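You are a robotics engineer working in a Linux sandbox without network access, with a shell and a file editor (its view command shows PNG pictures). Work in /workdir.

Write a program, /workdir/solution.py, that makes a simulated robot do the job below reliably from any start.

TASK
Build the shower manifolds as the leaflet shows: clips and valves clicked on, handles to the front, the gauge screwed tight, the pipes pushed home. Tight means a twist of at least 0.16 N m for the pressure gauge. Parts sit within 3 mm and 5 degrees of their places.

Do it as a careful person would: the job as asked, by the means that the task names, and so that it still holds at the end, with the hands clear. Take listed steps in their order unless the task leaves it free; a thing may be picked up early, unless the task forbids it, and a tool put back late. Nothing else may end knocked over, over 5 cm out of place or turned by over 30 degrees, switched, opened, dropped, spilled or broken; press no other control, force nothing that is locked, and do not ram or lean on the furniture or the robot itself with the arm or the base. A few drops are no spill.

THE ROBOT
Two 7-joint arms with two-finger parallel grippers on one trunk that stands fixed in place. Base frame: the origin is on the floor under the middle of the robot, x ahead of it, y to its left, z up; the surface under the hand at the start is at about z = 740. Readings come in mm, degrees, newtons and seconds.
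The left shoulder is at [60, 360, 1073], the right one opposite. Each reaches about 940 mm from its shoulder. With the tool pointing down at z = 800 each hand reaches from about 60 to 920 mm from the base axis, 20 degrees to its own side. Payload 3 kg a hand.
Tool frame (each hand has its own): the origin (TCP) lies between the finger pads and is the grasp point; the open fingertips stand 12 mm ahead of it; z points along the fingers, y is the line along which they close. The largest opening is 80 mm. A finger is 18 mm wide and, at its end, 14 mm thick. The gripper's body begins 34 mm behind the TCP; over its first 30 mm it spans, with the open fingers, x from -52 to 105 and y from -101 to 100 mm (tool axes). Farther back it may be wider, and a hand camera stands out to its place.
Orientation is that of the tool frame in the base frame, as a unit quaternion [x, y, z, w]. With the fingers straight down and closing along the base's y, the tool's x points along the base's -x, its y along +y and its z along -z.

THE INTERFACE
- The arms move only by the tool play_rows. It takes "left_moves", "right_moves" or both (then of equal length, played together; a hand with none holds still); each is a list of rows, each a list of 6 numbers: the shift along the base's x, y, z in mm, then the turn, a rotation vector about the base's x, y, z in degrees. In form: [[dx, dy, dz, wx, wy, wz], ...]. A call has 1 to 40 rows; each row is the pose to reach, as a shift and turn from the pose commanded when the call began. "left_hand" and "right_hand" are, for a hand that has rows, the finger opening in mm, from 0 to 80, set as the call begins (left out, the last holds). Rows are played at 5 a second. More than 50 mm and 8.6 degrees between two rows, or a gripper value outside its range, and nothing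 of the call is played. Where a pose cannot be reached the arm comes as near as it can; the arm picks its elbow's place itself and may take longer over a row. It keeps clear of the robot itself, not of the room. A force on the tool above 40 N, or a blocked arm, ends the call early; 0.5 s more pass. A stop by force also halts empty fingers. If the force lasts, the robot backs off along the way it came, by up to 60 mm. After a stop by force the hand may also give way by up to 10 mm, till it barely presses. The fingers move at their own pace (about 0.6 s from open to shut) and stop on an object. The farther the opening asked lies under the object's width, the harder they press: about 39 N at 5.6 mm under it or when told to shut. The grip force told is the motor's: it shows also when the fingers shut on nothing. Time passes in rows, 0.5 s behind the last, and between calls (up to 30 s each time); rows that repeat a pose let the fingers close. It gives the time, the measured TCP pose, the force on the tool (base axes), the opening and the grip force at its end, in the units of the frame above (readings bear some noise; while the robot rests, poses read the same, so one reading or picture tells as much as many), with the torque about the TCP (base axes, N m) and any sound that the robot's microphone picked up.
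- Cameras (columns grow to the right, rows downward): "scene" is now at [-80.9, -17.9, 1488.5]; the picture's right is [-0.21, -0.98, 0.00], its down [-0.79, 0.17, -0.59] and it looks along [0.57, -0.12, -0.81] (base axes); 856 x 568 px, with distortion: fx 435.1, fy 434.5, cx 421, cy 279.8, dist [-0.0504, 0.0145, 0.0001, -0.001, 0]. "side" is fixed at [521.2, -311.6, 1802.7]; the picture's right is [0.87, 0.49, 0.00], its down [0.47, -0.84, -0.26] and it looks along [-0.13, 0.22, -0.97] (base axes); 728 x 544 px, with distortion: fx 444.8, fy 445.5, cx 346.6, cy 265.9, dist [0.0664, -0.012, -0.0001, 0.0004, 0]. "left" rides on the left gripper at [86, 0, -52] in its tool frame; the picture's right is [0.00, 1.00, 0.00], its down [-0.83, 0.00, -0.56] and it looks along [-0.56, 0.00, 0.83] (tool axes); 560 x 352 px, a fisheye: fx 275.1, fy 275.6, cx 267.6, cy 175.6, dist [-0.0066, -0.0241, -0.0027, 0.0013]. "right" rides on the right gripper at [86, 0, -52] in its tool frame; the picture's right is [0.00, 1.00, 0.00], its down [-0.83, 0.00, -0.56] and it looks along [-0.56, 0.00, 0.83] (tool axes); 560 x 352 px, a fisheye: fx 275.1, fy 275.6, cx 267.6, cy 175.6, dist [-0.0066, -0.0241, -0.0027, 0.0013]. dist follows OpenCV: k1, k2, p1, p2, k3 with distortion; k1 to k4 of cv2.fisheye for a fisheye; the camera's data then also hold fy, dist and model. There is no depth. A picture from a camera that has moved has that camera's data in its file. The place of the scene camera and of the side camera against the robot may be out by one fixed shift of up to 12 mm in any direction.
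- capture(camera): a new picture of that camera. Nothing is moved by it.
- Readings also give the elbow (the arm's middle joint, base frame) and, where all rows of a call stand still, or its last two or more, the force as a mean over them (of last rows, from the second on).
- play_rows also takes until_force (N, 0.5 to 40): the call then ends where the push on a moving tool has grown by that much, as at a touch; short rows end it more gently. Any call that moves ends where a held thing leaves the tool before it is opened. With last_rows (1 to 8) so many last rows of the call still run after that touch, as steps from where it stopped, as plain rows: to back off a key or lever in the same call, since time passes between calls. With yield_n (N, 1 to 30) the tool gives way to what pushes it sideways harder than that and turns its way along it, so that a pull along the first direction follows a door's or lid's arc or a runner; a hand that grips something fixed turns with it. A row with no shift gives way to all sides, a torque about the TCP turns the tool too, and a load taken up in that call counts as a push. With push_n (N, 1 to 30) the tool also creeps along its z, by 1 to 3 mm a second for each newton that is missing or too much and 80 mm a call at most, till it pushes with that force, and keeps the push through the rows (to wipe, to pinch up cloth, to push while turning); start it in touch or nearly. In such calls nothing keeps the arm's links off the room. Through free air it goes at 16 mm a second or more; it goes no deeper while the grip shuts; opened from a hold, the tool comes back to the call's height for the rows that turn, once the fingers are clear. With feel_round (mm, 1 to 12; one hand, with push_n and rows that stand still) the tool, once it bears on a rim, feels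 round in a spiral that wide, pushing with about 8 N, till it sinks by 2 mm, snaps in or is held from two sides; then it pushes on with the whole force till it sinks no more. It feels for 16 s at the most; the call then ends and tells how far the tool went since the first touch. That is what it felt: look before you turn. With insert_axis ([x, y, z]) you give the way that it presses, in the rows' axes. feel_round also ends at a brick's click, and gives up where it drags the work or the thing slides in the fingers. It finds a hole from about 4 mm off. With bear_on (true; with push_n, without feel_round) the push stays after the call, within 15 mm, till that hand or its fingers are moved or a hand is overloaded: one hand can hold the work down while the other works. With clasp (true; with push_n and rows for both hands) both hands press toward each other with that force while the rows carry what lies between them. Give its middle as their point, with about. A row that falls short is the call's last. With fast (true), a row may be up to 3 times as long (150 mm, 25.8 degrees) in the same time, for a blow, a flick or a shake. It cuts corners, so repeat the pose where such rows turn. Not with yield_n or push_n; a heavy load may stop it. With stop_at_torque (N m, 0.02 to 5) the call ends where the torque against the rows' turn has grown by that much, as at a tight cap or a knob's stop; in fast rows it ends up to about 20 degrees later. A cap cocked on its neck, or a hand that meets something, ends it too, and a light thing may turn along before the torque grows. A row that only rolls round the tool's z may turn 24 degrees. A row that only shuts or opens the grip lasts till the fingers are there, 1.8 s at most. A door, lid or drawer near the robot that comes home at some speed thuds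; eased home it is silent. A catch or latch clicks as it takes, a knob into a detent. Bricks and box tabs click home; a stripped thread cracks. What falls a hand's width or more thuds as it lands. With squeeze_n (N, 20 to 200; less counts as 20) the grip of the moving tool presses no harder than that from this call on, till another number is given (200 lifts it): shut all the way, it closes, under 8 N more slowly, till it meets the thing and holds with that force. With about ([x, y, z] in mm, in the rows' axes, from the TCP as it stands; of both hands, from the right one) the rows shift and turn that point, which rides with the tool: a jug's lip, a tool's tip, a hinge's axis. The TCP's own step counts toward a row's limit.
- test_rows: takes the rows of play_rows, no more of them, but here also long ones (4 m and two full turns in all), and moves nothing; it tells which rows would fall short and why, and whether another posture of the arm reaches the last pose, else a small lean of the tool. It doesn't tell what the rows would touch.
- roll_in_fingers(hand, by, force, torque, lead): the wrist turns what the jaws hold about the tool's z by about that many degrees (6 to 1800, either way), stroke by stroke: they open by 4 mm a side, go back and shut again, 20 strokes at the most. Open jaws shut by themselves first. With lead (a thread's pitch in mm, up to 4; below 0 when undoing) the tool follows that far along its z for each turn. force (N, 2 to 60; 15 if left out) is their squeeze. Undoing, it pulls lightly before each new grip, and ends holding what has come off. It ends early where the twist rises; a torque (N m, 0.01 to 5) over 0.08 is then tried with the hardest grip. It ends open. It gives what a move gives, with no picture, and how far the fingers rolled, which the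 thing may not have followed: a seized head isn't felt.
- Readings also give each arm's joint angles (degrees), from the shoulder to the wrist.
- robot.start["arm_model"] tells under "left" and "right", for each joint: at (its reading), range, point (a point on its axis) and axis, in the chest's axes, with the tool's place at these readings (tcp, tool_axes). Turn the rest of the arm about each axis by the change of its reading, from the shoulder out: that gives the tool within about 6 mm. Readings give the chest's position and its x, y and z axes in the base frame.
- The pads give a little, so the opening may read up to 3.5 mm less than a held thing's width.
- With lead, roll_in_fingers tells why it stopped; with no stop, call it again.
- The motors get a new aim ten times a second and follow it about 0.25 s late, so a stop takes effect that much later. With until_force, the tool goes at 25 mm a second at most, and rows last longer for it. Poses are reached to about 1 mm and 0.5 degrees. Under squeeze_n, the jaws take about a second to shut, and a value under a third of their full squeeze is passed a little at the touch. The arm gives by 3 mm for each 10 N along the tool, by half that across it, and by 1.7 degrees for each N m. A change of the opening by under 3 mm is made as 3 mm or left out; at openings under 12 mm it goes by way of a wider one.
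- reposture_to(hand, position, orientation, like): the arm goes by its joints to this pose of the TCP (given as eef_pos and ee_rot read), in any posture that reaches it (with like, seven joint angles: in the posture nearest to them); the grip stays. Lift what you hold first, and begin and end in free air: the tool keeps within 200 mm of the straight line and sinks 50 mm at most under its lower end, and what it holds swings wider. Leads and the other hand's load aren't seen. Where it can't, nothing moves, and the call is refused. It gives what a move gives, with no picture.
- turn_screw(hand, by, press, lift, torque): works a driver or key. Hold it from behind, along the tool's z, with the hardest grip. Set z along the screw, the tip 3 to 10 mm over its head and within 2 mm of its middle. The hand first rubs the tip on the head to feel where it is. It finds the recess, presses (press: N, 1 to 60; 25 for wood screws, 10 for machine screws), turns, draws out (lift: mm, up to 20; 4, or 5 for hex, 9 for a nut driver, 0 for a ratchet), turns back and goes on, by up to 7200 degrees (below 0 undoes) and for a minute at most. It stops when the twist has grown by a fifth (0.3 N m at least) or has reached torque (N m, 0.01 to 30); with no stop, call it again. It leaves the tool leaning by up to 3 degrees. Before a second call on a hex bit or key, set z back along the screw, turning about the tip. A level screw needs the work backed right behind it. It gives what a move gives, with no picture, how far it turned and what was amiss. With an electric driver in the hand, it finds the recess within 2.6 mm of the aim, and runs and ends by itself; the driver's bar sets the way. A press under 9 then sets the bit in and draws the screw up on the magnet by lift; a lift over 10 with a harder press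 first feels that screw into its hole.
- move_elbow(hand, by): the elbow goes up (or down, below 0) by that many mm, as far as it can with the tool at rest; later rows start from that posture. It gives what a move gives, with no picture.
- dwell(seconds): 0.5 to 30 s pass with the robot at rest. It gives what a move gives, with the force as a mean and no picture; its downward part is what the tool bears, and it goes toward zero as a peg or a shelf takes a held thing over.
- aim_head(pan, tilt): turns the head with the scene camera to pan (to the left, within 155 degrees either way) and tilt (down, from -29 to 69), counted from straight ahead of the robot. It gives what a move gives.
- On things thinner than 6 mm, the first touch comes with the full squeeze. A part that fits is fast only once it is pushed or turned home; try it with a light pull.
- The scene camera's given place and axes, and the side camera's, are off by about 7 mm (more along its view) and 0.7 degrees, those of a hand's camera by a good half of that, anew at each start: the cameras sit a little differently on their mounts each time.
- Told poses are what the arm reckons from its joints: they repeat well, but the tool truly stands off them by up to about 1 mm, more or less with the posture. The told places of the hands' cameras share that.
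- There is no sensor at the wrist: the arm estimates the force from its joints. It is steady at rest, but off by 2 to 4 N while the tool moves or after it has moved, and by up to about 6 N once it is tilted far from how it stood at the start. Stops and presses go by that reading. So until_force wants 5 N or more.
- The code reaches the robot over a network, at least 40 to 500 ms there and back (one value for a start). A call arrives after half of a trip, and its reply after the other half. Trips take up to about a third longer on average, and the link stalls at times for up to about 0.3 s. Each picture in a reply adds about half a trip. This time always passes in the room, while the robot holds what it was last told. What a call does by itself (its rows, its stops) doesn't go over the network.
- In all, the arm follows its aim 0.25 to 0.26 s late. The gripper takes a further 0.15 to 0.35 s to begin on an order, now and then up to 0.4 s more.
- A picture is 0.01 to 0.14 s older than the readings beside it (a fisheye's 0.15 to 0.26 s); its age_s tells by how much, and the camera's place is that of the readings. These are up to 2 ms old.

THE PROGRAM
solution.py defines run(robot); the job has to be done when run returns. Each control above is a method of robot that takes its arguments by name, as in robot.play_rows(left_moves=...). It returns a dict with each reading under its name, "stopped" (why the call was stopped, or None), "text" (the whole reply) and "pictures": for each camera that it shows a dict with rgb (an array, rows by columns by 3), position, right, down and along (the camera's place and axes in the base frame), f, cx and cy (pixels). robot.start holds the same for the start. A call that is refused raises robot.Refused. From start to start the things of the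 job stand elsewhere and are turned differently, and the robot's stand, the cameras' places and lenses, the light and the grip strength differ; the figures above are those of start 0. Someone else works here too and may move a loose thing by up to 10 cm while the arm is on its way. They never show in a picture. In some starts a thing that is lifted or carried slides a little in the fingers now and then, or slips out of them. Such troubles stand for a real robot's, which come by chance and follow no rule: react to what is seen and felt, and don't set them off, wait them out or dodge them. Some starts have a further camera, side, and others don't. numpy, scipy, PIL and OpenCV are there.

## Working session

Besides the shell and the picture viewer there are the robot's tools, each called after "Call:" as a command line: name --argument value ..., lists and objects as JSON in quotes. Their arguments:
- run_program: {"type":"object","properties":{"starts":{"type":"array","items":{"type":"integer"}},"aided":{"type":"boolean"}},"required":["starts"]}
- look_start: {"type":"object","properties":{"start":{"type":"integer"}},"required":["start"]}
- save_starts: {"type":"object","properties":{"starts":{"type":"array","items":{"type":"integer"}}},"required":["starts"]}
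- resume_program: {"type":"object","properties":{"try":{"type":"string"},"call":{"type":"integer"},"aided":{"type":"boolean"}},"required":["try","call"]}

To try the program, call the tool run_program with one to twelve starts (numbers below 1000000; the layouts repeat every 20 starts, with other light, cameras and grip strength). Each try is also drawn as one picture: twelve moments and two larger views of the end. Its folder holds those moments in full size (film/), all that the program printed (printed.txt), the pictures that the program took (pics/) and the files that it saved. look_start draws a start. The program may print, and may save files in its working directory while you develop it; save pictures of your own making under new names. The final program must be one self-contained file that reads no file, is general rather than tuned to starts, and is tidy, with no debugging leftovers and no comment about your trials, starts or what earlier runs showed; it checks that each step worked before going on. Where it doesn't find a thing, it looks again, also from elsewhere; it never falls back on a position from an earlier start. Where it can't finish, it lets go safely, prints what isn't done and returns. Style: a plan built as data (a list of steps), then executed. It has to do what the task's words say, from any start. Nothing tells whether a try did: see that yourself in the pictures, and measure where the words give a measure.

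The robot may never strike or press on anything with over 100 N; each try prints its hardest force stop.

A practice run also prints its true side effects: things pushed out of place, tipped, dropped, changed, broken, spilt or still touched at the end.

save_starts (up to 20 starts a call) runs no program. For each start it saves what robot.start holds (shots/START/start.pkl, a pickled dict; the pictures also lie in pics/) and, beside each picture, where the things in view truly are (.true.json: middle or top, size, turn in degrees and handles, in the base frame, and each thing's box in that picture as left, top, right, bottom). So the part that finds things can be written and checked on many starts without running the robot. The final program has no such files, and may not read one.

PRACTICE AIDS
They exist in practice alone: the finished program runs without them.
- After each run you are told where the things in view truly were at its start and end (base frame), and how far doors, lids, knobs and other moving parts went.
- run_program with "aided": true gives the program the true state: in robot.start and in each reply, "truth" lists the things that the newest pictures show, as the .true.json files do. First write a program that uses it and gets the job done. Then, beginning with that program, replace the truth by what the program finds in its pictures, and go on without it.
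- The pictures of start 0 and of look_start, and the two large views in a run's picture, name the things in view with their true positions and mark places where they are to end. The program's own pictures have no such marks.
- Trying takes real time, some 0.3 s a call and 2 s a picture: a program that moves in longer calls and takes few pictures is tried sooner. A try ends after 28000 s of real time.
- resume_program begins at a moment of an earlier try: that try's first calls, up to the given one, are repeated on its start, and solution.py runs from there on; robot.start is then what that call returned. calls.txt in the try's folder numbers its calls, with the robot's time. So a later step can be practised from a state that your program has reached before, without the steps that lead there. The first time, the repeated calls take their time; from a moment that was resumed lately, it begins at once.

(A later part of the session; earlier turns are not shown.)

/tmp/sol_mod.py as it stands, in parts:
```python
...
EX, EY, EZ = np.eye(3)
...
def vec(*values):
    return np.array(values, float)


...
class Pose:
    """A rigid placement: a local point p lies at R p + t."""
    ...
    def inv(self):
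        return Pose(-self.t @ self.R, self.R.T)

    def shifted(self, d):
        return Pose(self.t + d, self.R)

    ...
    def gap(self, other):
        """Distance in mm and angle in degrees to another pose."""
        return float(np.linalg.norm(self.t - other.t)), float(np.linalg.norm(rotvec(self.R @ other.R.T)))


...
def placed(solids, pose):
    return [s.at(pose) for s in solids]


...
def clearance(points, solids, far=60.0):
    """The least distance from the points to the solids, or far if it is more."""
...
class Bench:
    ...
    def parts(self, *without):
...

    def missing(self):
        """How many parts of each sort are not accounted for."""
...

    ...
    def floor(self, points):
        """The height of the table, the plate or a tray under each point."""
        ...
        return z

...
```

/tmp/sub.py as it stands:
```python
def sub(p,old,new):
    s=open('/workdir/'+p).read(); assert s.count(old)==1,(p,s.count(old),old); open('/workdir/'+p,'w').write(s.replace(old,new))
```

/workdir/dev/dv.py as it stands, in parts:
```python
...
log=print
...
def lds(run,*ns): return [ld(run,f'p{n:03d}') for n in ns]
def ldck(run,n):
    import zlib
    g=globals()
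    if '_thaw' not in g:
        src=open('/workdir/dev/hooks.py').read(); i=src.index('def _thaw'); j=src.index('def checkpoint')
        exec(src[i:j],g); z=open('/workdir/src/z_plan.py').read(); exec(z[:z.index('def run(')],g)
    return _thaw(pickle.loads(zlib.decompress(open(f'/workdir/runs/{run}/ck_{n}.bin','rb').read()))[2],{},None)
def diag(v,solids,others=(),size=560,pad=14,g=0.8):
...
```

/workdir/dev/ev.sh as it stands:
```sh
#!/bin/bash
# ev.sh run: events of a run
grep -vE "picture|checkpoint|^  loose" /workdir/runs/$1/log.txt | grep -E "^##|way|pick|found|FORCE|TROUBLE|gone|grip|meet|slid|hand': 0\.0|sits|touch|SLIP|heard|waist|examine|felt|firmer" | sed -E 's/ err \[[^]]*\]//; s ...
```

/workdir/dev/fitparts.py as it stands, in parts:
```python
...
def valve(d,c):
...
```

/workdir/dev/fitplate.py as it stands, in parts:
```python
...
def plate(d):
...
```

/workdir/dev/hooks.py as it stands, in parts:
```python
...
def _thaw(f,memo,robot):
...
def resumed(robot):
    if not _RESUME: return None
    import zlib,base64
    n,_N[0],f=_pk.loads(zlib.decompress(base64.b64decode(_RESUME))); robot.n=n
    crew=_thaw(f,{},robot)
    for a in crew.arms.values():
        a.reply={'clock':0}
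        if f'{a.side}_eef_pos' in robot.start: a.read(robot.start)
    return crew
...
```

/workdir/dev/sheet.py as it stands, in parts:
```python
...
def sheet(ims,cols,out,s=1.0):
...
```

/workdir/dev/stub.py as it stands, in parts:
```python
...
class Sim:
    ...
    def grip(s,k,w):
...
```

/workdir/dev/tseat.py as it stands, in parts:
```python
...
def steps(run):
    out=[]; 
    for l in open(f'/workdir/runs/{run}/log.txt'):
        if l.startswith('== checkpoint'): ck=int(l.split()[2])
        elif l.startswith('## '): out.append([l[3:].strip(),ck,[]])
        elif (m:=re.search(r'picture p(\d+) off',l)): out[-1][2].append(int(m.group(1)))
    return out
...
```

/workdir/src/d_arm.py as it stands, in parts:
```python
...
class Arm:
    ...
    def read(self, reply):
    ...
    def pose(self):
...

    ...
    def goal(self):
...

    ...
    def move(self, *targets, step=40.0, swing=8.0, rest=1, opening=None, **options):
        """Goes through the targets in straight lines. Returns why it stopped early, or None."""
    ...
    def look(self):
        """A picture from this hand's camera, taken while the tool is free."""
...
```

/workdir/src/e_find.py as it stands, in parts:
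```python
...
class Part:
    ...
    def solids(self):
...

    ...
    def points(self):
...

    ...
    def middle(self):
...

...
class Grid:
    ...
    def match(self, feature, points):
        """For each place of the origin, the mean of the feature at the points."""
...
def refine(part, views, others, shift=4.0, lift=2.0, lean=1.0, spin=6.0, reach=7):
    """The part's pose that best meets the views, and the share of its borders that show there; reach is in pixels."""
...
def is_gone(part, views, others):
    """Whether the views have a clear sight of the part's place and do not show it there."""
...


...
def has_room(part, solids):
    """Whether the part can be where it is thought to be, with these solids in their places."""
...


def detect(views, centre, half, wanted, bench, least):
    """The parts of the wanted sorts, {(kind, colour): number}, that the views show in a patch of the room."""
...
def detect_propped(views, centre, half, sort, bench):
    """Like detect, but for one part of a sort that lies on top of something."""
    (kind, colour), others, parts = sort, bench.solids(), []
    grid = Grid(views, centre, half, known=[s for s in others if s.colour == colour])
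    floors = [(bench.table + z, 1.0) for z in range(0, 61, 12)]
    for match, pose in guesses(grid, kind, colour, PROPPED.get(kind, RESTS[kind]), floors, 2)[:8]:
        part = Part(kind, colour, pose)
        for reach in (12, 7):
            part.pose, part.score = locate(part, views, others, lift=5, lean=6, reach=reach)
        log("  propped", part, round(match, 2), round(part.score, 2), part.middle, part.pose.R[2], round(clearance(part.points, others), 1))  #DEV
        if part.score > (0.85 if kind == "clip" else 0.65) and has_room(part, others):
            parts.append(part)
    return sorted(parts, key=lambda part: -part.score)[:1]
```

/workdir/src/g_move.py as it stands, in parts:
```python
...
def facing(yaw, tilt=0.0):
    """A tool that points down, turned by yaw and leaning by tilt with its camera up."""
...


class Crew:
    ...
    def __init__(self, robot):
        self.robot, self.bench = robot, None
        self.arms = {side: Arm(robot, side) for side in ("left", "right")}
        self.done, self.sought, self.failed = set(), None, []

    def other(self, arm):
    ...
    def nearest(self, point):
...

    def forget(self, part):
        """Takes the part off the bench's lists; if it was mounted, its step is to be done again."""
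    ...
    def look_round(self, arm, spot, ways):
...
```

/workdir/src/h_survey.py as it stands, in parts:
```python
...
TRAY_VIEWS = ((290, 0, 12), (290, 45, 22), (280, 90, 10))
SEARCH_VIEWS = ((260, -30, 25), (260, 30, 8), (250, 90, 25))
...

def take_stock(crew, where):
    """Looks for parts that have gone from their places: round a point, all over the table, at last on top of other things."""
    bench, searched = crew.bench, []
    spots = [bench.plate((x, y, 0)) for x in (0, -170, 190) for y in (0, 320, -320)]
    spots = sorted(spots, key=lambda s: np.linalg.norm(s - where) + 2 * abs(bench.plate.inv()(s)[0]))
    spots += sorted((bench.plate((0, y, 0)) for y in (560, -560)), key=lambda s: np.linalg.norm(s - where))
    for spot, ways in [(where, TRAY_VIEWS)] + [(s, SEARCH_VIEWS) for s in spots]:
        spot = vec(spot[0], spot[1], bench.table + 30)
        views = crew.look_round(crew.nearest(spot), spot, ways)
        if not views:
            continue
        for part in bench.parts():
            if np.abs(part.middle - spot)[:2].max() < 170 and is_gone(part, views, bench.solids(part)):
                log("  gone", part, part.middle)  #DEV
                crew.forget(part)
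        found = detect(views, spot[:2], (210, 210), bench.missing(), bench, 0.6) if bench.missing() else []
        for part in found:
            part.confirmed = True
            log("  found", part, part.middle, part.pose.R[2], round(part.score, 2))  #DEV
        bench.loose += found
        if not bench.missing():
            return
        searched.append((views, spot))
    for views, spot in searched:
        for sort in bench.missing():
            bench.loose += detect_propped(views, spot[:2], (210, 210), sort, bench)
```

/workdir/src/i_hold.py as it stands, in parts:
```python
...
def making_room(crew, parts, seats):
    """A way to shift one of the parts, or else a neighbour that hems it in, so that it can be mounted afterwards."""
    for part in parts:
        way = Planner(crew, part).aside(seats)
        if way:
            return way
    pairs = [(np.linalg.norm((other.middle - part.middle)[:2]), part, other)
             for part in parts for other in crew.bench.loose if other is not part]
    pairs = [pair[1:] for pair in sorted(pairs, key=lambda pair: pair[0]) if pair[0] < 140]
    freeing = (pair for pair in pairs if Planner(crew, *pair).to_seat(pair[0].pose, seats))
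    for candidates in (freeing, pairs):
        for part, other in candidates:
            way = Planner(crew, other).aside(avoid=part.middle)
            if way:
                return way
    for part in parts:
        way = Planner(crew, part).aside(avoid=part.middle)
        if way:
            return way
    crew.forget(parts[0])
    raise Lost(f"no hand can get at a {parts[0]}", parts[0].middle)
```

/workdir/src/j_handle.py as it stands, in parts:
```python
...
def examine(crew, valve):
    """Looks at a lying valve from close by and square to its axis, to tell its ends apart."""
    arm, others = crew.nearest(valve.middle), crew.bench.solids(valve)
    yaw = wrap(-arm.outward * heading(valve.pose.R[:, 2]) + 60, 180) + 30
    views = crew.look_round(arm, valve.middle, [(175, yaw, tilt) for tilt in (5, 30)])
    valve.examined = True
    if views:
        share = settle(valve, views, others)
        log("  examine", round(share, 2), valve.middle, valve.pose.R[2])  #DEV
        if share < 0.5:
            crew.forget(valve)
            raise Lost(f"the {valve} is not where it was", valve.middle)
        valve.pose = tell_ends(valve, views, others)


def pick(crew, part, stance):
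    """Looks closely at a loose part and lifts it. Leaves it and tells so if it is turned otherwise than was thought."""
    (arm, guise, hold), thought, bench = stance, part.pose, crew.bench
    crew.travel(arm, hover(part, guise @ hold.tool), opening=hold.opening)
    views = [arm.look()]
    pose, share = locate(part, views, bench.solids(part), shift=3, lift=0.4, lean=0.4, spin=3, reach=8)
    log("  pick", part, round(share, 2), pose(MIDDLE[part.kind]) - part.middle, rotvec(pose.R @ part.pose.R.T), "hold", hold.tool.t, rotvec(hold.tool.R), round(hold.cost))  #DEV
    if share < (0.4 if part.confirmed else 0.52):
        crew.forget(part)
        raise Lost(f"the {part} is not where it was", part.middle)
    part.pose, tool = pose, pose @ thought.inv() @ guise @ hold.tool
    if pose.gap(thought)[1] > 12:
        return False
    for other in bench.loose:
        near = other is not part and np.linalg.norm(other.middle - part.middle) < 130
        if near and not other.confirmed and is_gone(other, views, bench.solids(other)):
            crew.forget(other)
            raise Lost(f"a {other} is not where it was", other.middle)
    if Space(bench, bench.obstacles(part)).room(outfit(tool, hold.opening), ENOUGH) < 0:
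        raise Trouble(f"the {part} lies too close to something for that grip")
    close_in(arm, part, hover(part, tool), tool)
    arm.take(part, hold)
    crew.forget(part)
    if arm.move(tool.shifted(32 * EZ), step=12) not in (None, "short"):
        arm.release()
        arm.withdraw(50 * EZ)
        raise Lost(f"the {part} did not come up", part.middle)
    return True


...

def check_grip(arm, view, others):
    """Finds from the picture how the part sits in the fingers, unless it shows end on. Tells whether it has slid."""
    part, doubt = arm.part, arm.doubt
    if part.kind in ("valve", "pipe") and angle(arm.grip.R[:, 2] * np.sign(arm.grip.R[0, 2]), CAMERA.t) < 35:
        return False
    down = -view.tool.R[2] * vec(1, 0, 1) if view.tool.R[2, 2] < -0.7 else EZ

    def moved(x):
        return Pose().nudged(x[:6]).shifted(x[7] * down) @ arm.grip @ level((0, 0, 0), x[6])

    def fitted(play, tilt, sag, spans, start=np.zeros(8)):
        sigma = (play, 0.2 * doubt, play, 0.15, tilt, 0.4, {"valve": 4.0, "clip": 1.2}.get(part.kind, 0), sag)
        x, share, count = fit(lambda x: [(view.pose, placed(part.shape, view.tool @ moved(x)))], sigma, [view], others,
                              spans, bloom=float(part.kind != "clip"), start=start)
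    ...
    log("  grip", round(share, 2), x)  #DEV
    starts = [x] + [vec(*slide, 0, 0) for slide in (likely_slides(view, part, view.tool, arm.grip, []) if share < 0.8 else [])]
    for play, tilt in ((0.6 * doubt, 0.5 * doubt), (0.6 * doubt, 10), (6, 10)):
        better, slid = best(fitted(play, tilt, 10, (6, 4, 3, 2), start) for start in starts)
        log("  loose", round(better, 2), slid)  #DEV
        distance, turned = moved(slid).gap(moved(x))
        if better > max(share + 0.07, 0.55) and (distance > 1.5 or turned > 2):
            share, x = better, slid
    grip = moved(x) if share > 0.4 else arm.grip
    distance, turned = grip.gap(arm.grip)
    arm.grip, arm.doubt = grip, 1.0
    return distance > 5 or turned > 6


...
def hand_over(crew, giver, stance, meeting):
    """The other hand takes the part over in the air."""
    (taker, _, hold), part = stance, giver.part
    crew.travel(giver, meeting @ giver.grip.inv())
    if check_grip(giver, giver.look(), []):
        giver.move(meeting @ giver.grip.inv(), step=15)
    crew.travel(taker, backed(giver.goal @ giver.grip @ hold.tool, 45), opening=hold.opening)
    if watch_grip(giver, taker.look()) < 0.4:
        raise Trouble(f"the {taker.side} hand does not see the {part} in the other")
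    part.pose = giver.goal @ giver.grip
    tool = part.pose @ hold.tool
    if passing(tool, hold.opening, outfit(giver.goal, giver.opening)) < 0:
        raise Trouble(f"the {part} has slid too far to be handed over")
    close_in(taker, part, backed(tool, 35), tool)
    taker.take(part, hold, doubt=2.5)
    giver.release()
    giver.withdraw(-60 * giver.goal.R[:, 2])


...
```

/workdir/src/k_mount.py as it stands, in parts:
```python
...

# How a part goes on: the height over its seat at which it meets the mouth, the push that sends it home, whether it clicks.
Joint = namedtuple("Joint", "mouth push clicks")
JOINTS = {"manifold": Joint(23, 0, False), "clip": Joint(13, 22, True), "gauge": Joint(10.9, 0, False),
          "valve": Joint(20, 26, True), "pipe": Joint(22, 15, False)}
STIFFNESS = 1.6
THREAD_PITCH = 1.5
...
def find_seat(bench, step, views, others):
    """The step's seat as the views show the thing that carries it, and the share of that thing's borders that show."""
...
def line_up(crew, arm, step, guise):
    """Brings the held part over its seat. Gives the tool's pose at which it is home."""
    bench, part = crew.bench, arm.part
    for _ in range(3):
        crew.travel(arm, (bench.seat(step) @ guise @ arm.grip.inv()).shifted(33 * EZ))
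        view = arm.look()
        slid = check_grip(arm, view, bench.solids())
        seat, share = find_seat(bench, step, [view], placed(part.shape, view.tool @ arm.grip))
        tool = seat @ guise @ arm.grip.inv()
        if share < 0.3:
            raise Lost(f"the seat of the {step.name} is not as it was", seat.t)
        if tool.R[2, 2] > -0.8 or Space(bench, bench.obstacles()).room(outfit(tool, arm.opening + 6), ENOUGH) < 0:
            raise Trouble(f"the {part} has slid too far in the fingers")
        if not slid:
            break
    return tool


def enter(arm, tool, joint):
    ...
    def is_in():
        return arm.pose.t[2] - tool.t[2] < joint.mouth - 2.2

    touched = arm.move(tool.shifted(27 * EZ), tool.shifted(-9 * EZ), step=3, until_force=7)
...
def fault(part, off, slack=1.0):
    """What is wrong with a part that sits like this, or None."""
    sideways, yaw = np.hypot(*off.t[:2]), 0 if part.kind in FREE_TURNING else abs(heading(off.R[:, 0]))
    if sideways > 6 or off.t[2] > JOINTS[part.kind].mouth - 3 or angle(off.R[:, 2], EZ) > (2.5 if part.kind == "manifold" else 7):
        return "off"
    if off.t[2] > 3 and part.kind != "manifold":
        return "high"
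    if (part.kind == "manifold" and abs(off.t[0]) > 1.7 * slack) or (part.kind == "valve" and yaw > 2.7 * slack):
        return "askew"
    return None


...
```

View /tmp/a.png

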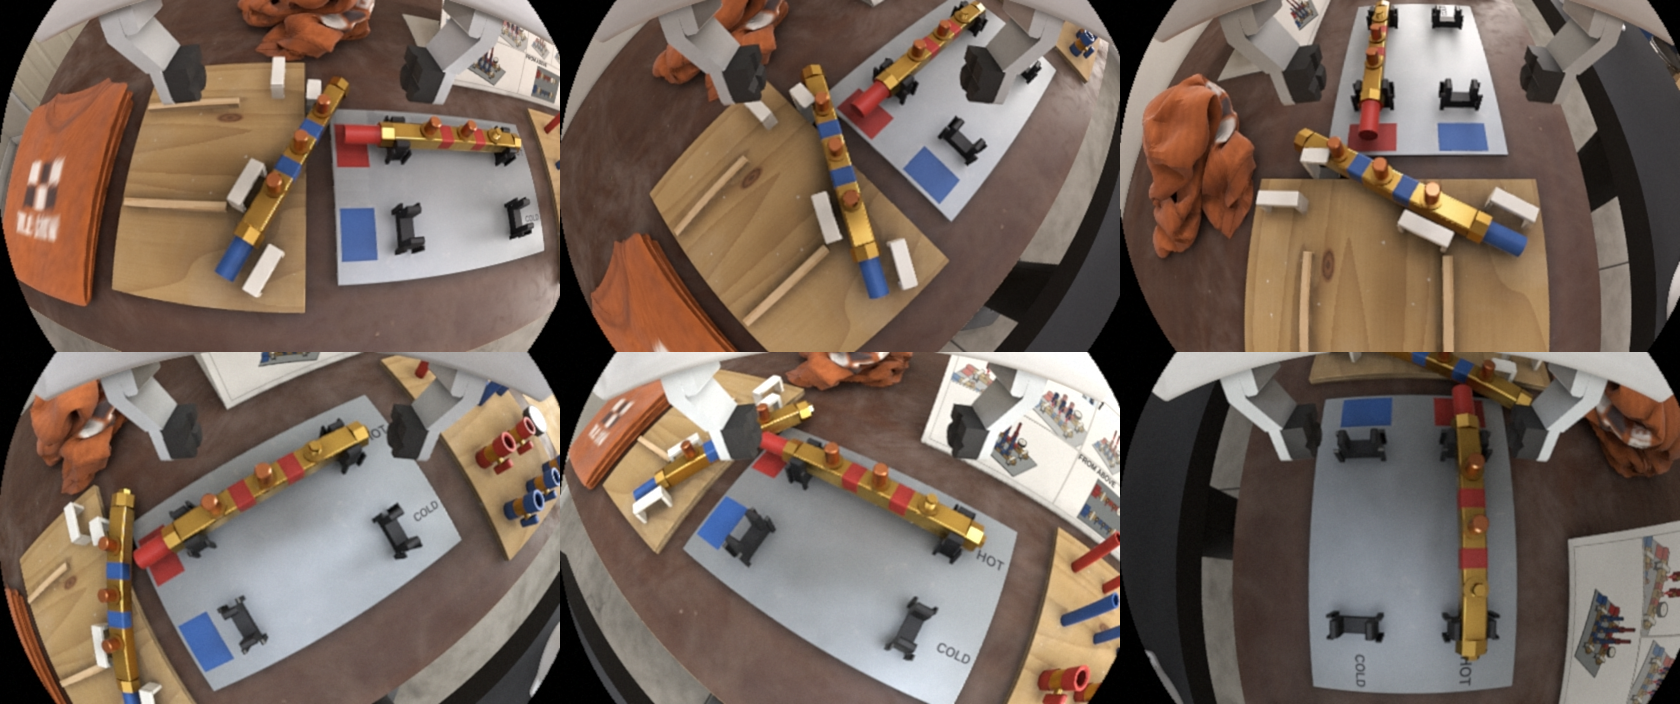

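```bash
cd /workdir && python3 - <<'E'
exec(open('/tmp/sub.py').read())
f='src/h_survey.py'
s=open('/workdir/'+f).read()
i=s.index('def take_stock')
s=s[:i]+'''def take_stock(crew, where):
    """Looks for parts that have gone from their places: round a point, all over the table, at last on top of other things."""
    bench, searched, hints = crew.bench, [], []

    def trust(part):
        return part.score - 0.1 * sum(np.linalg.norm(part.middle - place) < 20 for place in crew.mistaken)

    def accept(least):
        for part in sorted(hints, key=trust, reverse=True):
            if trust(part) > least and part.sort in bench.missing() and has_room(part, bench.solids()):
                part.confirmed = True
                bench.loose.append(part)
                log("  found", part, part.middle, part.pose.R[2], round(part.score, 2))  #DEV

    spots = [bench.plate((x, y, 0)) for x in (0, -170, 190) for y in (0, 320, -320)]
    spots = sorted(spots, key=lambda s: np.linalg.norm(s - where) + 2 * abs(bench.plate.inv()(s)[0]))
    spots += sorted((bench.plate((0, y, 0)) for y in (560, -560)), key=lambda s: np.linalg.norm(s - where))
    for spot, ways in [(where, TRAY_VIEWS)] + [(s, SEARCH_VIEWS) for s in spots]:
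        spot = vec(spot[0], spot[1], bench.table + 30)
        views = crew.look_round(crew.nearest(spot), spot, ways)
        if not views:
            continue
        for part in bench.parts():
            if np.abs(part.middle - spot)[:2].max() < 170 and is_gone(part, views, bench.solids(part)):
                log("  gone", part, part.middle)  #DEV
                crew.forget(part)
        hints += detect(views, spot[:2], (210, 210), bench.missing(), bench, 0.6) if bench.missing() else []
        accept(0.72)
        if not bench.missing():
            return
        searched.append((views, spot))
    for views, spot in searched:
        hints += [part for sort in bench.missing() for part in detect_propped(views, spot[:2], (210, 210), sort, bench)]
        accept(0.8)
    accept(0)


'''
open('/workdir/'+f,'w').write(s)
sub('src/g_move.py','''        self.done, self.sought, self.failed = set(), None, []
''','''        self.done, self.sought, self.failed, self.mistaken = set(), None, [], []
''')
sub('src/j_handle.py','''    if share < (0.4 if part.confirmed else 0.52):
        crew.forget(part)
''','''    if share < (0.4 if part.confirmed else 0.52):
        crew.forget(part)
        crew.mistaken.append(part.middle)
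''')
sub('src/j_handle.py','''            crew.forget(valve)
''','''            crew.forget(valve)
            crew.mistaken.append(valve.middle)
''')
sub('src/i_hold.py','''    crew.forget(parts[0])
''','''    crew.forget(parts[0])
    crew.mistaken.append(parts[0].middle)
''')
sub('src/e_find.py','''        if part.score > (0.85 if kind == "clip" else 0.65) and has_room(part, others):''','''        if part.score > 0.62 and has_room(part, others) and (part.points[:, 2] - bench.floor(part.points)).min() > -4:''')
sub('dev/hooks.py','''    crew=_thaw(f,{},robot)
''','''    crew=_thaw(f,{},robot); crew.__dict__.setdefault('mistaken',[])
''')
E
python3 - <<'E'
exec(open('/workdir/dev/dv.py').read())
b=ldck('040_start512',7).bench; b.loose=[p for p in b.loose if p.middle[0]<740]
for ns in ((34,35,36),(37,38,39)): print(detect_propped(lds('040_start512',*ns),(556,0),(210,210),('clip','white'),b))
E
dev/ev.sh 040_start513 | awk '/## red pipe 1/{c++} c>=1' | cut -c1-150 | head -22; grep DROP runs/040_start513/log.txt | tail -2;  dev/ev.sh 040_start510 | grep -B3 -E "gauge is not where|short" | cut -c1-170
```

```text
  propped clip 0.99 0.45 [502.2  100.55 757.05] [-0.09  0.15  0.98] -2.1
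  propped clip 0.96 0.0 [654.04 177.57 767.86] [0.04 0.06 1.  ] -2.9
  propped clip 0.81 0.55 [448.93 -50.8  771.93] [-1.   -0.03 -0.07] -10.9
  propped clip 0.81 0.68 [556.67  33.37 760.67] [-1.    0.06  0.01] -7.0
  propped clip 0.73 0.0 [448.   -70.   763.84] [ 0.  0. -1.] -11.0
  propped clip 0.68 0.64 [447.27   0.24 760.99] [ 0.01  1.   -0.03] -8.0
  propped clip 0.67 0.0 [450.     0.   763.84] [ 0.  0. -1.] -10.9
  propped clip 0.66 0.42 [678.02 164.03 760.66] [ 0.03  1.   -0.04] -0.4
[]
  propped clip 0.95 0.93 [502.55  98.19 765.14] [-0.    0.01  1.  ] -1.1
  propped clip 0.9 0.0 [446.    36.   769.84] [0. 0. 1.] -8.4
  propped clip 0.73 0.7 [445.21  42.57 762.83] [-0.97  0.22 -0.04] -6.4
  propped clip 0.72 0.33 [446.76   2.79 769.3 ] [-0.02  1.   -0.02] -10.4
  propped clip 0.72 0.54 [559.9   25.93 770.65] [-0.95 -0.27  0.15] -10.3
  propped clip 0.65 0.55 [727.24  53.87 808.65] [-0.12  0.99 -0.03] 60.0
  propped clip 0.61 0.55 [722.62  62.35 799.1 ] [ 0.02  0.15 -0.99] 60.0
  propped clip 0.59 0.39 [710.68  40.99 813.11] [-0.   -0.05 -1.  ] 60.0
[]
## red pipe 1
 way mount red pipe 1 right right [ 582.8 -279.4 797.4] [554.1 44.7 831.2] None
 pick red pipe 1.0 [-0.3 -0.7 0.2] [-0.2 -0.1 -0. ] hold [ 0. 0. 78.] [ 23.5 -178.5 -0. ] 0
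 [696.2] R at [ 583. -279.5 830.7] ypr [-0.1 0.2 15.1] F [-0.3 0.3 0. ] T [-0.03, -0.05, 0.1] op 15.5 g 34.3 {'right_hand': 0.0} 
 grip 0.56 [ 0. -0.1 0. -0. 0. 0. 0. 0. ]
 grip 0.5 [-0.5 -0.1 -0.8 0. -0.1 -0. 0. 0. ]
 grip 0.91 [ 0.1 -0. 0.1 -0. -0.1 0. 0. 0. ]
 [709.0] R at [548.3 40.2 943.8] ypr [ 1.2 -3.2 45.3] F [-0.4 -0.7 0.3] T [0.17, -0.1, -0.02] op 15.0 g 34.5 {'until_force': 7} 8 (right hand): FORCE 
 touch 18.0
 [710.8] R at [548.6 40.1 943.5] ypr [ 1.2 -3.2 45.3] F [-0.9 0. 0.3] T [-0.07, -0.2, 0.04] op 15.0 g 33.6 {'until_force': 15} 6 (right hand): FORCE 
 [712.0] R at [548.5 39.7 943.5] ypr [ 1.2 -3.2 45.3] F [-0.4 -0.3 -0.3] T [-0.04, -0.11, 0.05] op 28.2 g 0.1 {'right_hand': 28.5} ['heard: thud']
 sits red pipe 1 0.18 [ 2.8 -1.7 1.4] [-0.2 0.1 -0. ]
 sits red pipe 1 0.05 [-1.3 -0.1 0.1] [ 0.1 -0.2 -0. ]
!! TROUBLE red pipe 1 the red pipe 1 does not sit in its place
 found red pipe [674.7 141. 748.2] [-0. 1. -0.] 0.98
## red pipe 1
 way mount red pipe 1 right right [ 581.2 -354.5 797.5] [554.1 44.7 831.2] None
 pick red pipe 1.0 [-0. -0.7 0.2] [-0.2 -0.1 -0. ] hold [ 0. 0. 78.] [ 23.5 -178.5 -0. ] 0
 [744.5] R at [ 581.9 -356. 830.4] ypr [ 0. -0.1 15.1] F [ 0.1 0. -0.2] T [0.1, -0.08, 0.13] op 15.7 g 34.2 {'right_hand': 0.0} 
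 grip 0.83 [ 0.1 -0.1 0.1 -0.1 0. 0. 0. 0. ]
 [753.4] R at [554.2 43.7 909.1] ypr [ 0.1 -0.2 45.2] F [-0.4 -0.1 0. ] T [-0.09, -0.17, -0.02] op 15.5 g 34.0 {'until_force': 7} 13 (right hand): FOR
 touch -0.2
  DROP blue valve [ 380.9 -425.3  917.3]
  DROP blue valve [ 578.2 -431.9  860.7]
 [384.5] R at [ 639.1 -571.8 811.4] ypr [-0.1 0.1 29.8] F [-3.2 -2.2 0. ] T [0.1, -0.39, 0.09] op 24.8 g 29.6 {'until_force': 6} 11 (right hand): FORCE 
 way ASIDE gauge 110 right right [ 423.9 -525.1 774.3] [ 444.9 -561.4 776. ] None
 pick gauge 0.34 [-0.6 0.2 0.2] [-0. -0. -1.5] hold [-0. 0. 36.] [ 54.4 45.6 -88.6] 44
!! TROUBLE gauge the gauge is not where it was
--
 [603.9] R at [ 549. -293.2 771.4] ypr [ 34.7 18.6 -83.9] F [-2.9 -0.4 2.9] T [-0.14, -0.16, 0.1] op 49.2 g 29.6 {'until_force': 6} 11 (right hand): FORCE 
 way mount gauge 139 right left [ 549.1 -300.4 769.8] [ 604.1 -214.7 788. ] [470. 68.8 848. ]
 pick gauge 0.51 [0.8 1.2 0.4] [0.1 0. 0.4] hold [ 0. 0. 11.] [ 76.6 64.3 -76.6] 20
!! TROUBLE gauge the gauge is not where it was
--
 pick blue pipe 0.98 [1.2 0.6 0.5] [-0.2 0.1 -0. ] hold [ 0. 0. 78.] [ 46.6 -173.9 -0. ] 0
 [1278.6] R at [ 541. -441.9 830.1] ypr [ 0. 0. 29.8] F [-2.7 -0.6 -1.2] T [-0.05, -0.27, 0.18] op 15.2 g 29.7 {'right_hand': 0.0} 
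 grip 0.57 [ 0.4 -0.4 0.4 0.2 0.1 -0. 0. 0. ]
!! TROUBLE blue pipe 3 the right arm stopped on its way (short)
```

```bash
cd /workdir && awk '/## red pipe 1/{c++} c==1' runs/040_start513/log.txt | grep -E "picture|grip|loose|base|pushed" | cut -c1-90 | head -24; awk '/## blue pipe 3/{c++} c==2' runs/040_start510/log.txt | grep -B9 "short" | sed -E 's/ F \[[^]]*\] T \[[^]]*\]//' | cut -c1-260 | tail -12; python3 - <<'E'
exec(open('/workdir/dev/dv.py').read())
import re
L=open('/workdir/runs/040_start513/log.txt').read()
i=L.index('## red pipe 1')
n=int(re.search(r'picture p(\d+)',L[i:]).group(1))
vs=lds('040_start513',n+1,n+2,n+3)
sheet([np.ascontiguousarray(cv2.resize(v.rgb.astype(np.uint8)[::-1,::-1][:260,170:420],None,fx=2,fy=2,interpolation=cv2.INTER_CUBIC)) for v in vs],3,'/tmp/a.png')
E
```

```text
  [692.3] R picture p094 off [-0.4 -0.6  0. ] bias [-1.1  0.4 -0.8]
  [701.1] R picture p095 off [-0.3  0.1  0.1] bias [-1.2  0.3 -0.8]
  grip 0.56 [ 0.  -0.1  0.  -0.   0.   0.   0.   0. ]
  loose 0.6 [ 0.  -0.1  0.  -0.   0.   0.   0.   5.6]
  loose 0.87 [ 0.1 -0.1  0.1  0.  24.  -0.   0.  18.8]
  loose 0.88 [ 2.  -0.1  2.5  0.  25.9 -0.1  0.   7. ]
  base 1.0 45 [-0.3 -0.6  0.  -0. ]
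  [703.9] R picture p096 off [ 0.2 -0.5 -0.4] bias [-1.1  0.3 -0.9]
  grip 0.5 [-0.5 -0.1 -0.8  0.  -0.1 -0.   0.   0. ]
  loose 0.59 [ -0.2  -0.1  -0.    0.   -0.2  -0.1   0.  -29.9]
  loose 0.9 [  0.1  -0.1  -0.   -0.  -20.7   0.1   0.   -0.8]
  loose 0.87 [  5.1  -0.   -2.5  -0.1 -22.6   0.1   0.   -0.8]
  base 0.93 115 [-0.1 -0.8  0.1 -0. ]
  [706.5] R picture p097 off [ 0.5 -0.1  0.5] bias [-1.1  0.3 -0.8]
  grip 0.91 [ 0.1 -0.   0.1 -0.  -0.1  0.   0.   0. ]
  loose 0.89 [ 0.  -0.  -0.  -0.  -0.1  0.   0.   0.2]
  loose 0.92 [ 0.  -0.  -0.  -0.  -1.5  0.   0.   0.3]
  loose 0.91 [ 2.4 -0.  -0.4 -0.  -2.   0.   0.  -0.6]
  base 0.93 73 [ 0.1 -0.4  0.  -0. ]
  pushed 17.7 0
  [713.4] R picture p098 off [ 0.  -0.4  0. ] bias [-1.1  0.2 -0.9]
  base 0.9 63 [-0.5 -0.5 -0.   0. ]
  [721.8] L picture p099 off [-0.8 -0.5  1. ] bias [-0.5  1.  -0.6]
  [724.8] L picture p100 off [0.4 0.6 0.1] bias [-0.5  1.  -0.6]
  [1283.9] R at [ 495.8 -212.2  943. ] ypr [0.3 0.1 0. ] err [1.3 0.8 2.2] op 15.0 g 29.5 q [-108    6  126  144   -7   40   23]   
  [1283.9] R picture p197 off [1.2 1.  2.2] bias [-0.7  0.7 -0.8]
  grip 0.57 [ 0.4 -0.4  0.4  0.2  0.1 -0.   0.   0. ]
  loose 0.65 [ 0.1 -0.3 -0.   0.2  0.1 -0.   0.  -9.1]
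  loose 0.78 [ 0.1 -0.1  0.   0.  18.7 -0.   0.   6.8]
  loose 0.74 [ 4.5 -0.2  1.1  0.1  5.5 -0.   0.   3.1]
  base 0.63 70 [-0.7  0.1 -0.  -0. ]
  [1286.3] R at [ 489.2 -214.5  942.5] ypr [ -0.1 -18.6   0. ] err [-3.2 -1.6 -4.7] op 15.0 g 29.8 q [-121   11  136  154  -39   19   50]   
  [1287.3] R at [ 491.9 -214.   943.1] ypr [  0.1 -17.9  -0.2] err [-0.5 -1.1 -4.1] op 15.0 g 29.6 q [-120   10  135  154  -37   20   48]   
!! TROUBLE blue pipe 3 the right arm stopped on its way (short)
```

View /tmp/a.png

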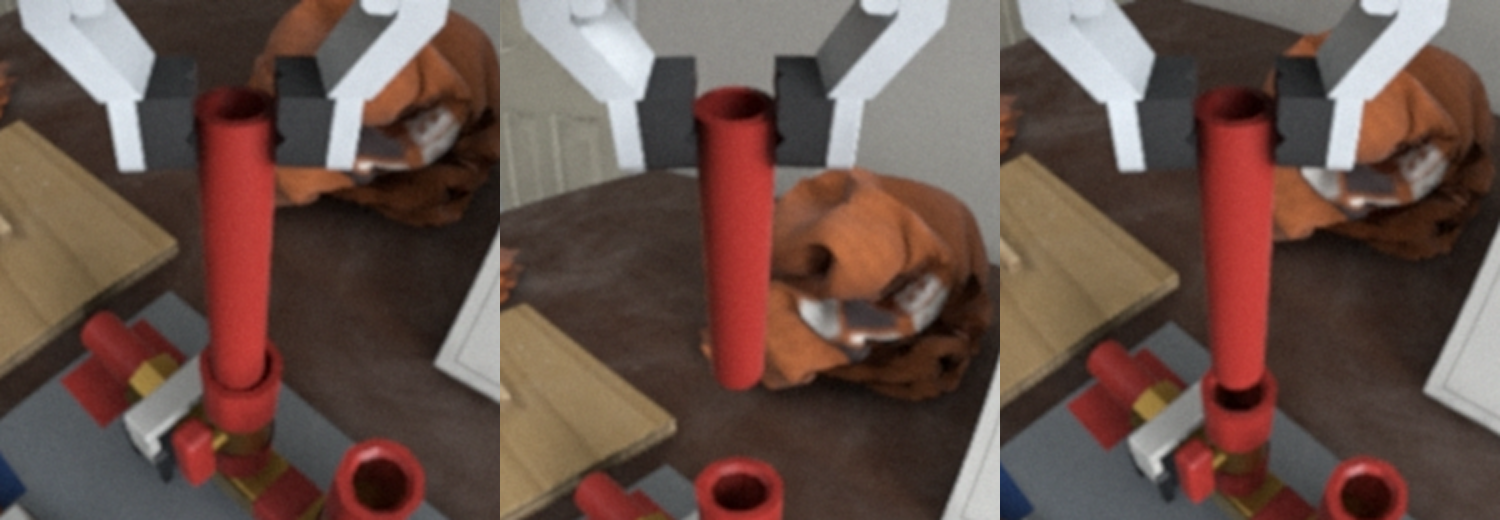

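```bash
cd /workdir && python3 - <<'E'
import glob,re,numpy as np,collections
S=collections.defaultdict(list)
for f in sorted(glob.glob('/workdir/runs/0[34]*_start*/log.txt')):
    cur=None
    for l in open(f):
        if l.startswith('## '): kind=next((k for k in ('manifold','clip','gauge','valve','pipe ') if k in l),None)
        m=re.match(r'  (touch|firmer|pushed) ([-\d.]+)',l)
        if m:
            if m.group(1)=='touch': cur=[]; S[kind].append((f[14:26],cur))
            cur.append((m.group(1)[0],float(m.group(2))))
        m=re.match(r'  felt \[(.*)\]',l)
        if m: cur.append(('F',float(m.group(1).split()[2])))
for k,v in S.items():
    t=np.array([c[0][1] for _,c in v]); p=np.array([c[-1][1] for _,c in v if c[-1][0]=='p'])
    print(k,len(v),'touch hist',{int(a):int(b) for a,b in zip(*np.unique((t//2*2),return_counts=True))},'pushed',np.percentile(p,[0,1,50,99,100]).round(1) if len(p) else '')
for r,c in S['pipe ']:
    if 3<c[0][1]<19.8 or any(a=='F' for a,_ in c) or (len(c)>2 and c[-2][1]>3): print(r,' '.join(f'{a}{b}' for a,b in c))
print([(r,c[-1][1]) for r,c in S['valve'] if c[-1][0]=='p' and c[-1][1]>2])
E
```

```text
manifold 98 touch hist {-2: 15, 0: 78, 2: 3, 22: 2} pushed 
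clip 213 touch hist {0: 158, 2: 9, 4: 2, 8: 1, 10: 3, 12: 18, 16: 1, 32: 9, 34: 12} pushed [-0.9 -0.5  0.   1.3  2.5]
gauge 47 touch hist {4: 1, 6: 44, 8: 2} pushed 
valve 233 touch hist {4: 1, 6: 6, 8: 3, 10: 66, 12: 87, 14: 29, 16: 19, 18: 21, 22: 1} pushed [-2.5 -1.1  0.5  6.9 13.2]
pipe  223 touch hist {-4: 1, -2: 31, 0: 127, 2: 1, 16: 1, 18: 3, 20: 57, 22: 2} pushed [-2.1 -1.2  0.3 12.9 20.1]
037_start419 t16.3 p15.9
040_start513 t18.0 p17.7
[('030_start301', 5.4), ('030_start301', 6.1), ('030_start301', 6.2), ('030_start303', 7.0), ('030_start304', 13.2), ('030_start305', 5.2), ('030_start306', 6.4), ('030_start306', 2.4), ('030_start308', 7.5), ('030_start308', 2.9), ('031_start310', 5.8), ('031_start310', 6.2), ('031_start310', 5.2), ('031_start311', 4.4), ('031_start312', 6.6), ('031_start313', 5.1), ('031_start314', 5.9), ('031_start314', 3.2), ('031_start314', 5.5), ('031_start314', 6.0), ('031_start316', 4.6), ('033_start402', 5.0), ('033_start402', 5.9), ('037_start403', 5.5), ('037_start411', 6.5), ('037_start413', 4.7), ('037_start415', 5.5), ('037_start416', 5.6), ('037_start417', 5.6), ('039_start503', 5.4), ('039_start506', 2.2), ('039_start508', 5.8), ('039_start508', 5.6), ('039_start508', 5.4), ('039_start509', 5.7), ('040_start510', 2.2), ('040_start515', 5.1)]
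```

```bash
cd /workdir && dev/ev.sh 037_start419 | grep -B5 -A5 "touch 16.3" | cut -c1-130 | tail -11; python3 - <<'E'
exec(open('/tmp/sub.py').read())
f='src/k_mount.py'
sub(f,'''# How a part goes on: the height over its seat at which it meets the mouth, the push that sends it home, whether it clicks.
Joint = namedtuple("Joint", "mouth push clicks")
JOINTS = {"manifold": Joint(23, 0, False), "clip": Joint(13, 22, True), "gauge": Joint(10.9, 0, False),
          "valve": Joint(20, 26, True), "pipe": Joint(22, 15, False)}
''','''# How a part goes on: the height over its seat under which it is surely in, the push that sends it home, whether it clicks.
Joint = namedtuple("Joint", "entered push clicks")
JOINTS = {"manifold": Joint(20, 0, False), "clip": Joint(10.8, 22, True), "gauge": Joint(8.7, 0, False),
          "valve": Joint(17.8, 26, True), "pipe": Joint(11, 15, False)}
''')
sub(f,'''        return arm.pose.t[2] - tool.t[2] < joint.mouth - 2.2
''','''        return arm.pose.t[2] - tool.t[2] < joint.entered
''')
sub(f,'''off.t[2] > JOINTS[part.kind].mouth - 3 or''','''off.t[2] > JOINTS[part.kind].entered or''')
sub(f,'''        view = arm.look()
        slid = check_grip(arm, view, bench.solids())
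        seat, share = find_seat(bench, step, [view], placed(part.shape, view.tool @ arm.grip))
''','''        view, before = arm.look(), arm.grip
        slid = check_grip(arm, view, bench.solids())
        if slid:
            arm.move(arm.goal.shifted(45 * EZ))
            arm.grip = before
            check_grip(arm, arm.look(), bench.solids())
        seat, share = find_seat(bench, step, [view], placed(part.shape, view.tool @ arm.grip))
''')
E
grep -n "mouth" src/k_mount.py; python3 - <<'E'
exec(open('/workdir/dev/dv.py').read())
crew=ldck('040_start513',18); 
import re
L=open('/workdir/runs/040_start513/log.txt').read()
n=re.findall(r'checkpoint (\d+) .*\n## red pipe 1',L)[0]; crew=ldck('040_start513',n); arm=crew.arms['right']; print(n)
for k in (95,96,97):
    arm.part=Part('pipe','red',Pose()); arm.grip=Pose((0,0,78),facing(15)).inv(); arm.doubt=1.0
    g=arm.grip; check_grip(arm,lds('040_start513',k)[0],crew.bench.solids()); print(k,'tip',arm.grip.t,'axis',arm.grip.R[:,2])
E
```

```text
 way mount blue pipe 0 right right [ 566.8 -409.6 796.8] [495.5 -68.4 830.6] None
 pick blue pipe 1.0 [-1.9 -0.5 -0.3] [-0.1 -0.3 -0. ] hold [ 0. 0. 78.] [ 46.6 -173.9 -0. ] 0
 [681.2] R at [ 565.3 -409.6 829.3] ypr [-0.3 -0.5 29.9] F [-0.6 -0.6 2.1] T [0.07, 0.02, 0.1] op 15.2 g 28.2 {'right_hand': 0.0} 
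 grip 0.49 [ 0.3 0.1 0.3 -0.1 0. 0. 0. 0. ]
 [689.7] R at [495.4 -67.8 929.3] ypr [-0.1 -0.1 28.9] F [ 0.4 -1.3 1. ] T [0.02, 0.18, -0.08] op 14.5 g 27.5 {'until_force': 7} 6
 touch 16.3
 [691.5] R at [496.4 -66.9 928.9] ypr [ 0. -0.1 29.1] F [ 1.1 -1.6 1.2] T [0.1, 0.01, -0.22] op 14.5 g 28.0 {'until_force': 15} 5 
 sits blue pipe 3 1.0 [-0.7 -0.8 1.5] [-0.1 -0.3 -0. ]
## final check
 sits hot manifold 0.86 [ 0.8 2. -2.2] [1.3 0.2 0.5]
 sits cold manifold 0.87 [-0.5 1. -2.4] [1.6 0.9 0.2]
55:    """Lowers the held part into its mouth, feeling for it where it meets the rim. Tells whether it went in.
21
  grip 0.56 [ 0.01 -0.09  0.01 -0.01  0.02  0.    0.    0.  ]
  loose 0.6 [ 0.02 -0.1   0.02 -0.02  0.01  0.    0.    5.59]
  loose 0.87 [ 0.07 -0.08  0.07  0.02 23.99 -0.03  0.   18.75]
  loose 0.88 [ 1.99 -0.14  2.52  0.03 25.94 -0.05  0.    7.  ]
95 tip [31.76 -0.11 90.08] axis [-0.41  0.   -0.91]
  grip 0.5 [ 0.05 -0.13  0.04 -0.01  0.05  0.    0.    0.  ]
  loose 0.86 [-0.44 -0.12  0.23 -0.02 -0.87 -0.    0.   10.77]
  loose 0.86 [-0.07 -0.12  0.07 -0.02 -1.33 -0.    0.   10.69]
  loose 0.86 [-1.65 -0.12  3.96 -0.04 -0.31 -0.    0.    8.24]
96 tip [ 2.71 -0.09 88.09] axis [ 0.02 -0.   -1.  ]
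  grip 0.52 [ 0.03 -0.14  0.03  0.02  0.06 -0.    0.    0.  ]
  loose 0.89 [ 0.   -0.12  0.04 -0.02  0.01  0.    0.   12.08]
  loose 0.89 [ 0.   -0.13  0.04 -0.02  0.16  0.    0.   12.11]
  loose 0.89 [-0.21 -0.13  3.29 -0.02  0.27  0.    0.    9.08]
97 tip [ 0.7  -0.09 90.11] axis [-0. -0. -1.]
```

```bash
cd /workdir && python3 - <<'E'
exec(open('/tmp/sub.py').read())
f='src/j_handle.py'
sub(f,'''def check_grip(arm, view, others):
    """Finds from the picture how the part sits in the fingers, unless it shows end on. Tells whether it has slid."""''','''def find_grip(arm, view, others):
    """How the picture shows the part to sit in the fingers, and the share of it that shows. End on, it tells nothing new."""''')
sub(f,'''CAMERA.t) < 35:
        return False
''','''CAMERA.t) < 35:
        return arm.grip, 1.0
''')
sub(f,'''    grip = moved(x) if share > 0.4 else arm.grip
    distance, turned = grip.gap(arm.grip)
    arm.grip, arm.doubt = grip, 1.0
    return distance > 5 or turned > 6
''','''    return moved(x) if share > 0.4 else arm.grip, share


def has_slid(grip, before):
    distance, turned = grip.gap(before)
    return distance > 5 or turned > 6
''')
sub(f,'''    if check_grip(giver, giver.look(), []):
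        giver.move(meeting @ giver.grip.inv(), step=15)
''','''    before, giver.grip = giver.grip, find_grip(giver, giver.look(), [])[0]
    if has_slid(giver.grip, before):
        giver.move(meeting @ giver.grip.inv(), step=15)
''')
sub(f,'''    check_grip(arm, arm.look(), bench.solids())
    righted''','''    arm.grip = find_grip(arm, arm.look(), bench.solids())[0]
    righted''')
f='src/k_mount.py'
sub(f,'''        view, before = arm.look(), arm.grip
        slid = check_grip(arm, view, bench.solids())
        if slid:
            arm.move(arm.goal.shifted(45 * EZ))
            arm.grip = before
            check_grip(arm, arm.look(), bench.solids())
''','''        view = arm.look()
        grip, share = find_grip(arm, view, bench.solids())
        if share < 0.7 or has_slid(grip, arm.grip):
            arm.move(arm.goal.shifted(45 * EZ))
            second, shown = find_grip(arm, arm.look(), bench.solids())
            grip = second if shown > share - 0.1 else grip
        arm.grip, before = grip, arm.grip
''')
sub(f,'''        if not slid:
            break
''','''        if not has_slid(grip, before):
            break
''')
sub(f,'''    """Brings the held part over its seat. Gives the tool's pose at which it is home."""
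''','''    """Brings the held part over its seat. Gives the tool's pose at which it is home.

    Where the grip is in doubt, it is looked at again from higher up, with the part clear of the seat behind it.
    """
''')
E
grep -n "check_grip" src/* dev/e1[5-7].py dev/stub.py; grep -hE "^  grip" runs/039*/log.txt | awk '{print ($2<0.7)}' | sort | uniq -c; grep -A1 checkpoint runs/040_start512/log.txt | grep -B1 "hot left" | head -2
```

```text
    180 0
      8 1
== checkpoint 6 call 120 picture 32 real 282 cpu 19
## hot left clip
```

```bash
cd /workdir && python3 - <<'E'
exec(open('/tmp/sub.py').read())
f='src/e_find.py'
sub(f,'''known=[s for s in others if s.colour == colour])''','''known=[s for s in others if s.colour in (colour, "pale")])''')
sub(f,'''floors, 2)[:8]:''','''floors, 4)[:12]:''')
E
python3 - <<'E'
exec(open('/workdir/dev/dv.py').read())
b=ldck('040_start512',7).bench; b.loose=[p for p in b.loose if p.middle[0]<740]
for ns in ((34,35,36),(37,38,39)): print(detect_propped(lds('040_start512',*ns),(556,0),(210,210),('clip','white'),b))
vs=lds('040_start512',34,35,36); p=Part('clip','white',Pose((556,28,768)))
pose,share=refine(p,vs,b.solids(),lift=5,lean=6); p.pose=pose; print(share,p.middle,pose.R[2],has_room(p,b.solids()),clearance(p.points,b.solids()))
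sheet([diag(v,p.solids,b.solids(),size=330,pad=25) for v in vs],3,'/tmp/a.png')
E
```

```text
  propped clip 0.81 0.55 [448.93 -50.8  771.93] [-1.   -0.03 -0.07] -10.9
  propped clip 0.81 0.68 [556.67  33.37 760.67] [-1.    0.06  0.01] -7.0
  propped clip 0.77 0.47 [443.24 -65.95 773.01] [-0.01  0.01  1.  ] -11.0
  propped clip 0.73 0.0 [448.   -70.   763.84] [ 0.  0. -1.] -11.0
  propped clip 0.73 0.0 [ 558.   -132.    769.84] [0. 0. 1.] -11.3
  propped clip 0.71 0.52 [753.12  67.88 779.78] [-0.95  0.26  0.19] 60.0
  propped clip 0.69 0.0 [ 448.   -136.    769.84] [0. 0. 1.] -11.3
  propped clip 0.69 0.35 [737.39  97.37 774.53] [-0.98  0.15 -0.15] 60.0
  propped clip 0.68 0.0 [450.   -52.   769.84] [0. 0. 1.] -11.4
  propped clip 0.66 0.44 [746.11  63.11 791.1 ] [-0.08  0.   -1.  ] 60.0
  propped clip 0.66 0.74 [449.5  -75.63 757.55] [-0.04  0.98  0.19] -5.9
  propped clip 0.65 0.55 [ 443.25 -131.16  779.04] [0.04 1.   0.03] -10.5
[]
  propped clip 0.86 0.68 [555.71  25.96 784.24] [0.03 0.61 0.79] -0.6
  propped clip 0.79 0.55 [550.03  68.93 776.57] [ 0.07 -0.07  0.99] -8.2
  propped clip 0.72 0.54 [559.9   25.93 770.65] [-0.95 -0.27  0.15] -10.3
  propped clip 0.7 0.0 [444.79 -58.77 758.35] [-1.   -0.04  0.06] -10.4
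  propped clip 0.69 0.0 [444.57 -52.79 770.67] [-0.02 -0.08  1.  ] -11.3
  propped clip 0.65 0.0 [448.   -68.   769.84] [0. 0. 1.] -11.2
  propped clip 0.65 0.55 [727.24  53.87 808.65] [-0.12  0.99 -0.03] 60.0
  propped clip 0.65 0.46 [743.01 -88.44 806.16] [-0.99 -0.08 -0.07] 60.0
  propped clip 0.65 0.58 [553.35  36.69 768.98] [-1.   -0.05 -0.02] -4.6
  propped clip 0.61 0.4 [449.42 -51.39 782.12] [ 0.14  0.98 -0.11] -10.4
  propped clip 0.61 0.37 [452.09 -67.22 779.13] [-0.04  0.99  0.16] -11.2
  propped clip 0.61 0.55 [722.62  62.35 799.1 ] [ 0.02  0.15 -0.99] 60.0
[<__main__.Part object at 0x7fc3b3106f30>]
0.7771739130434783 [555.85  23.33 782.48] [0.03 0.2  0.98] True -1.6030683294872308
```

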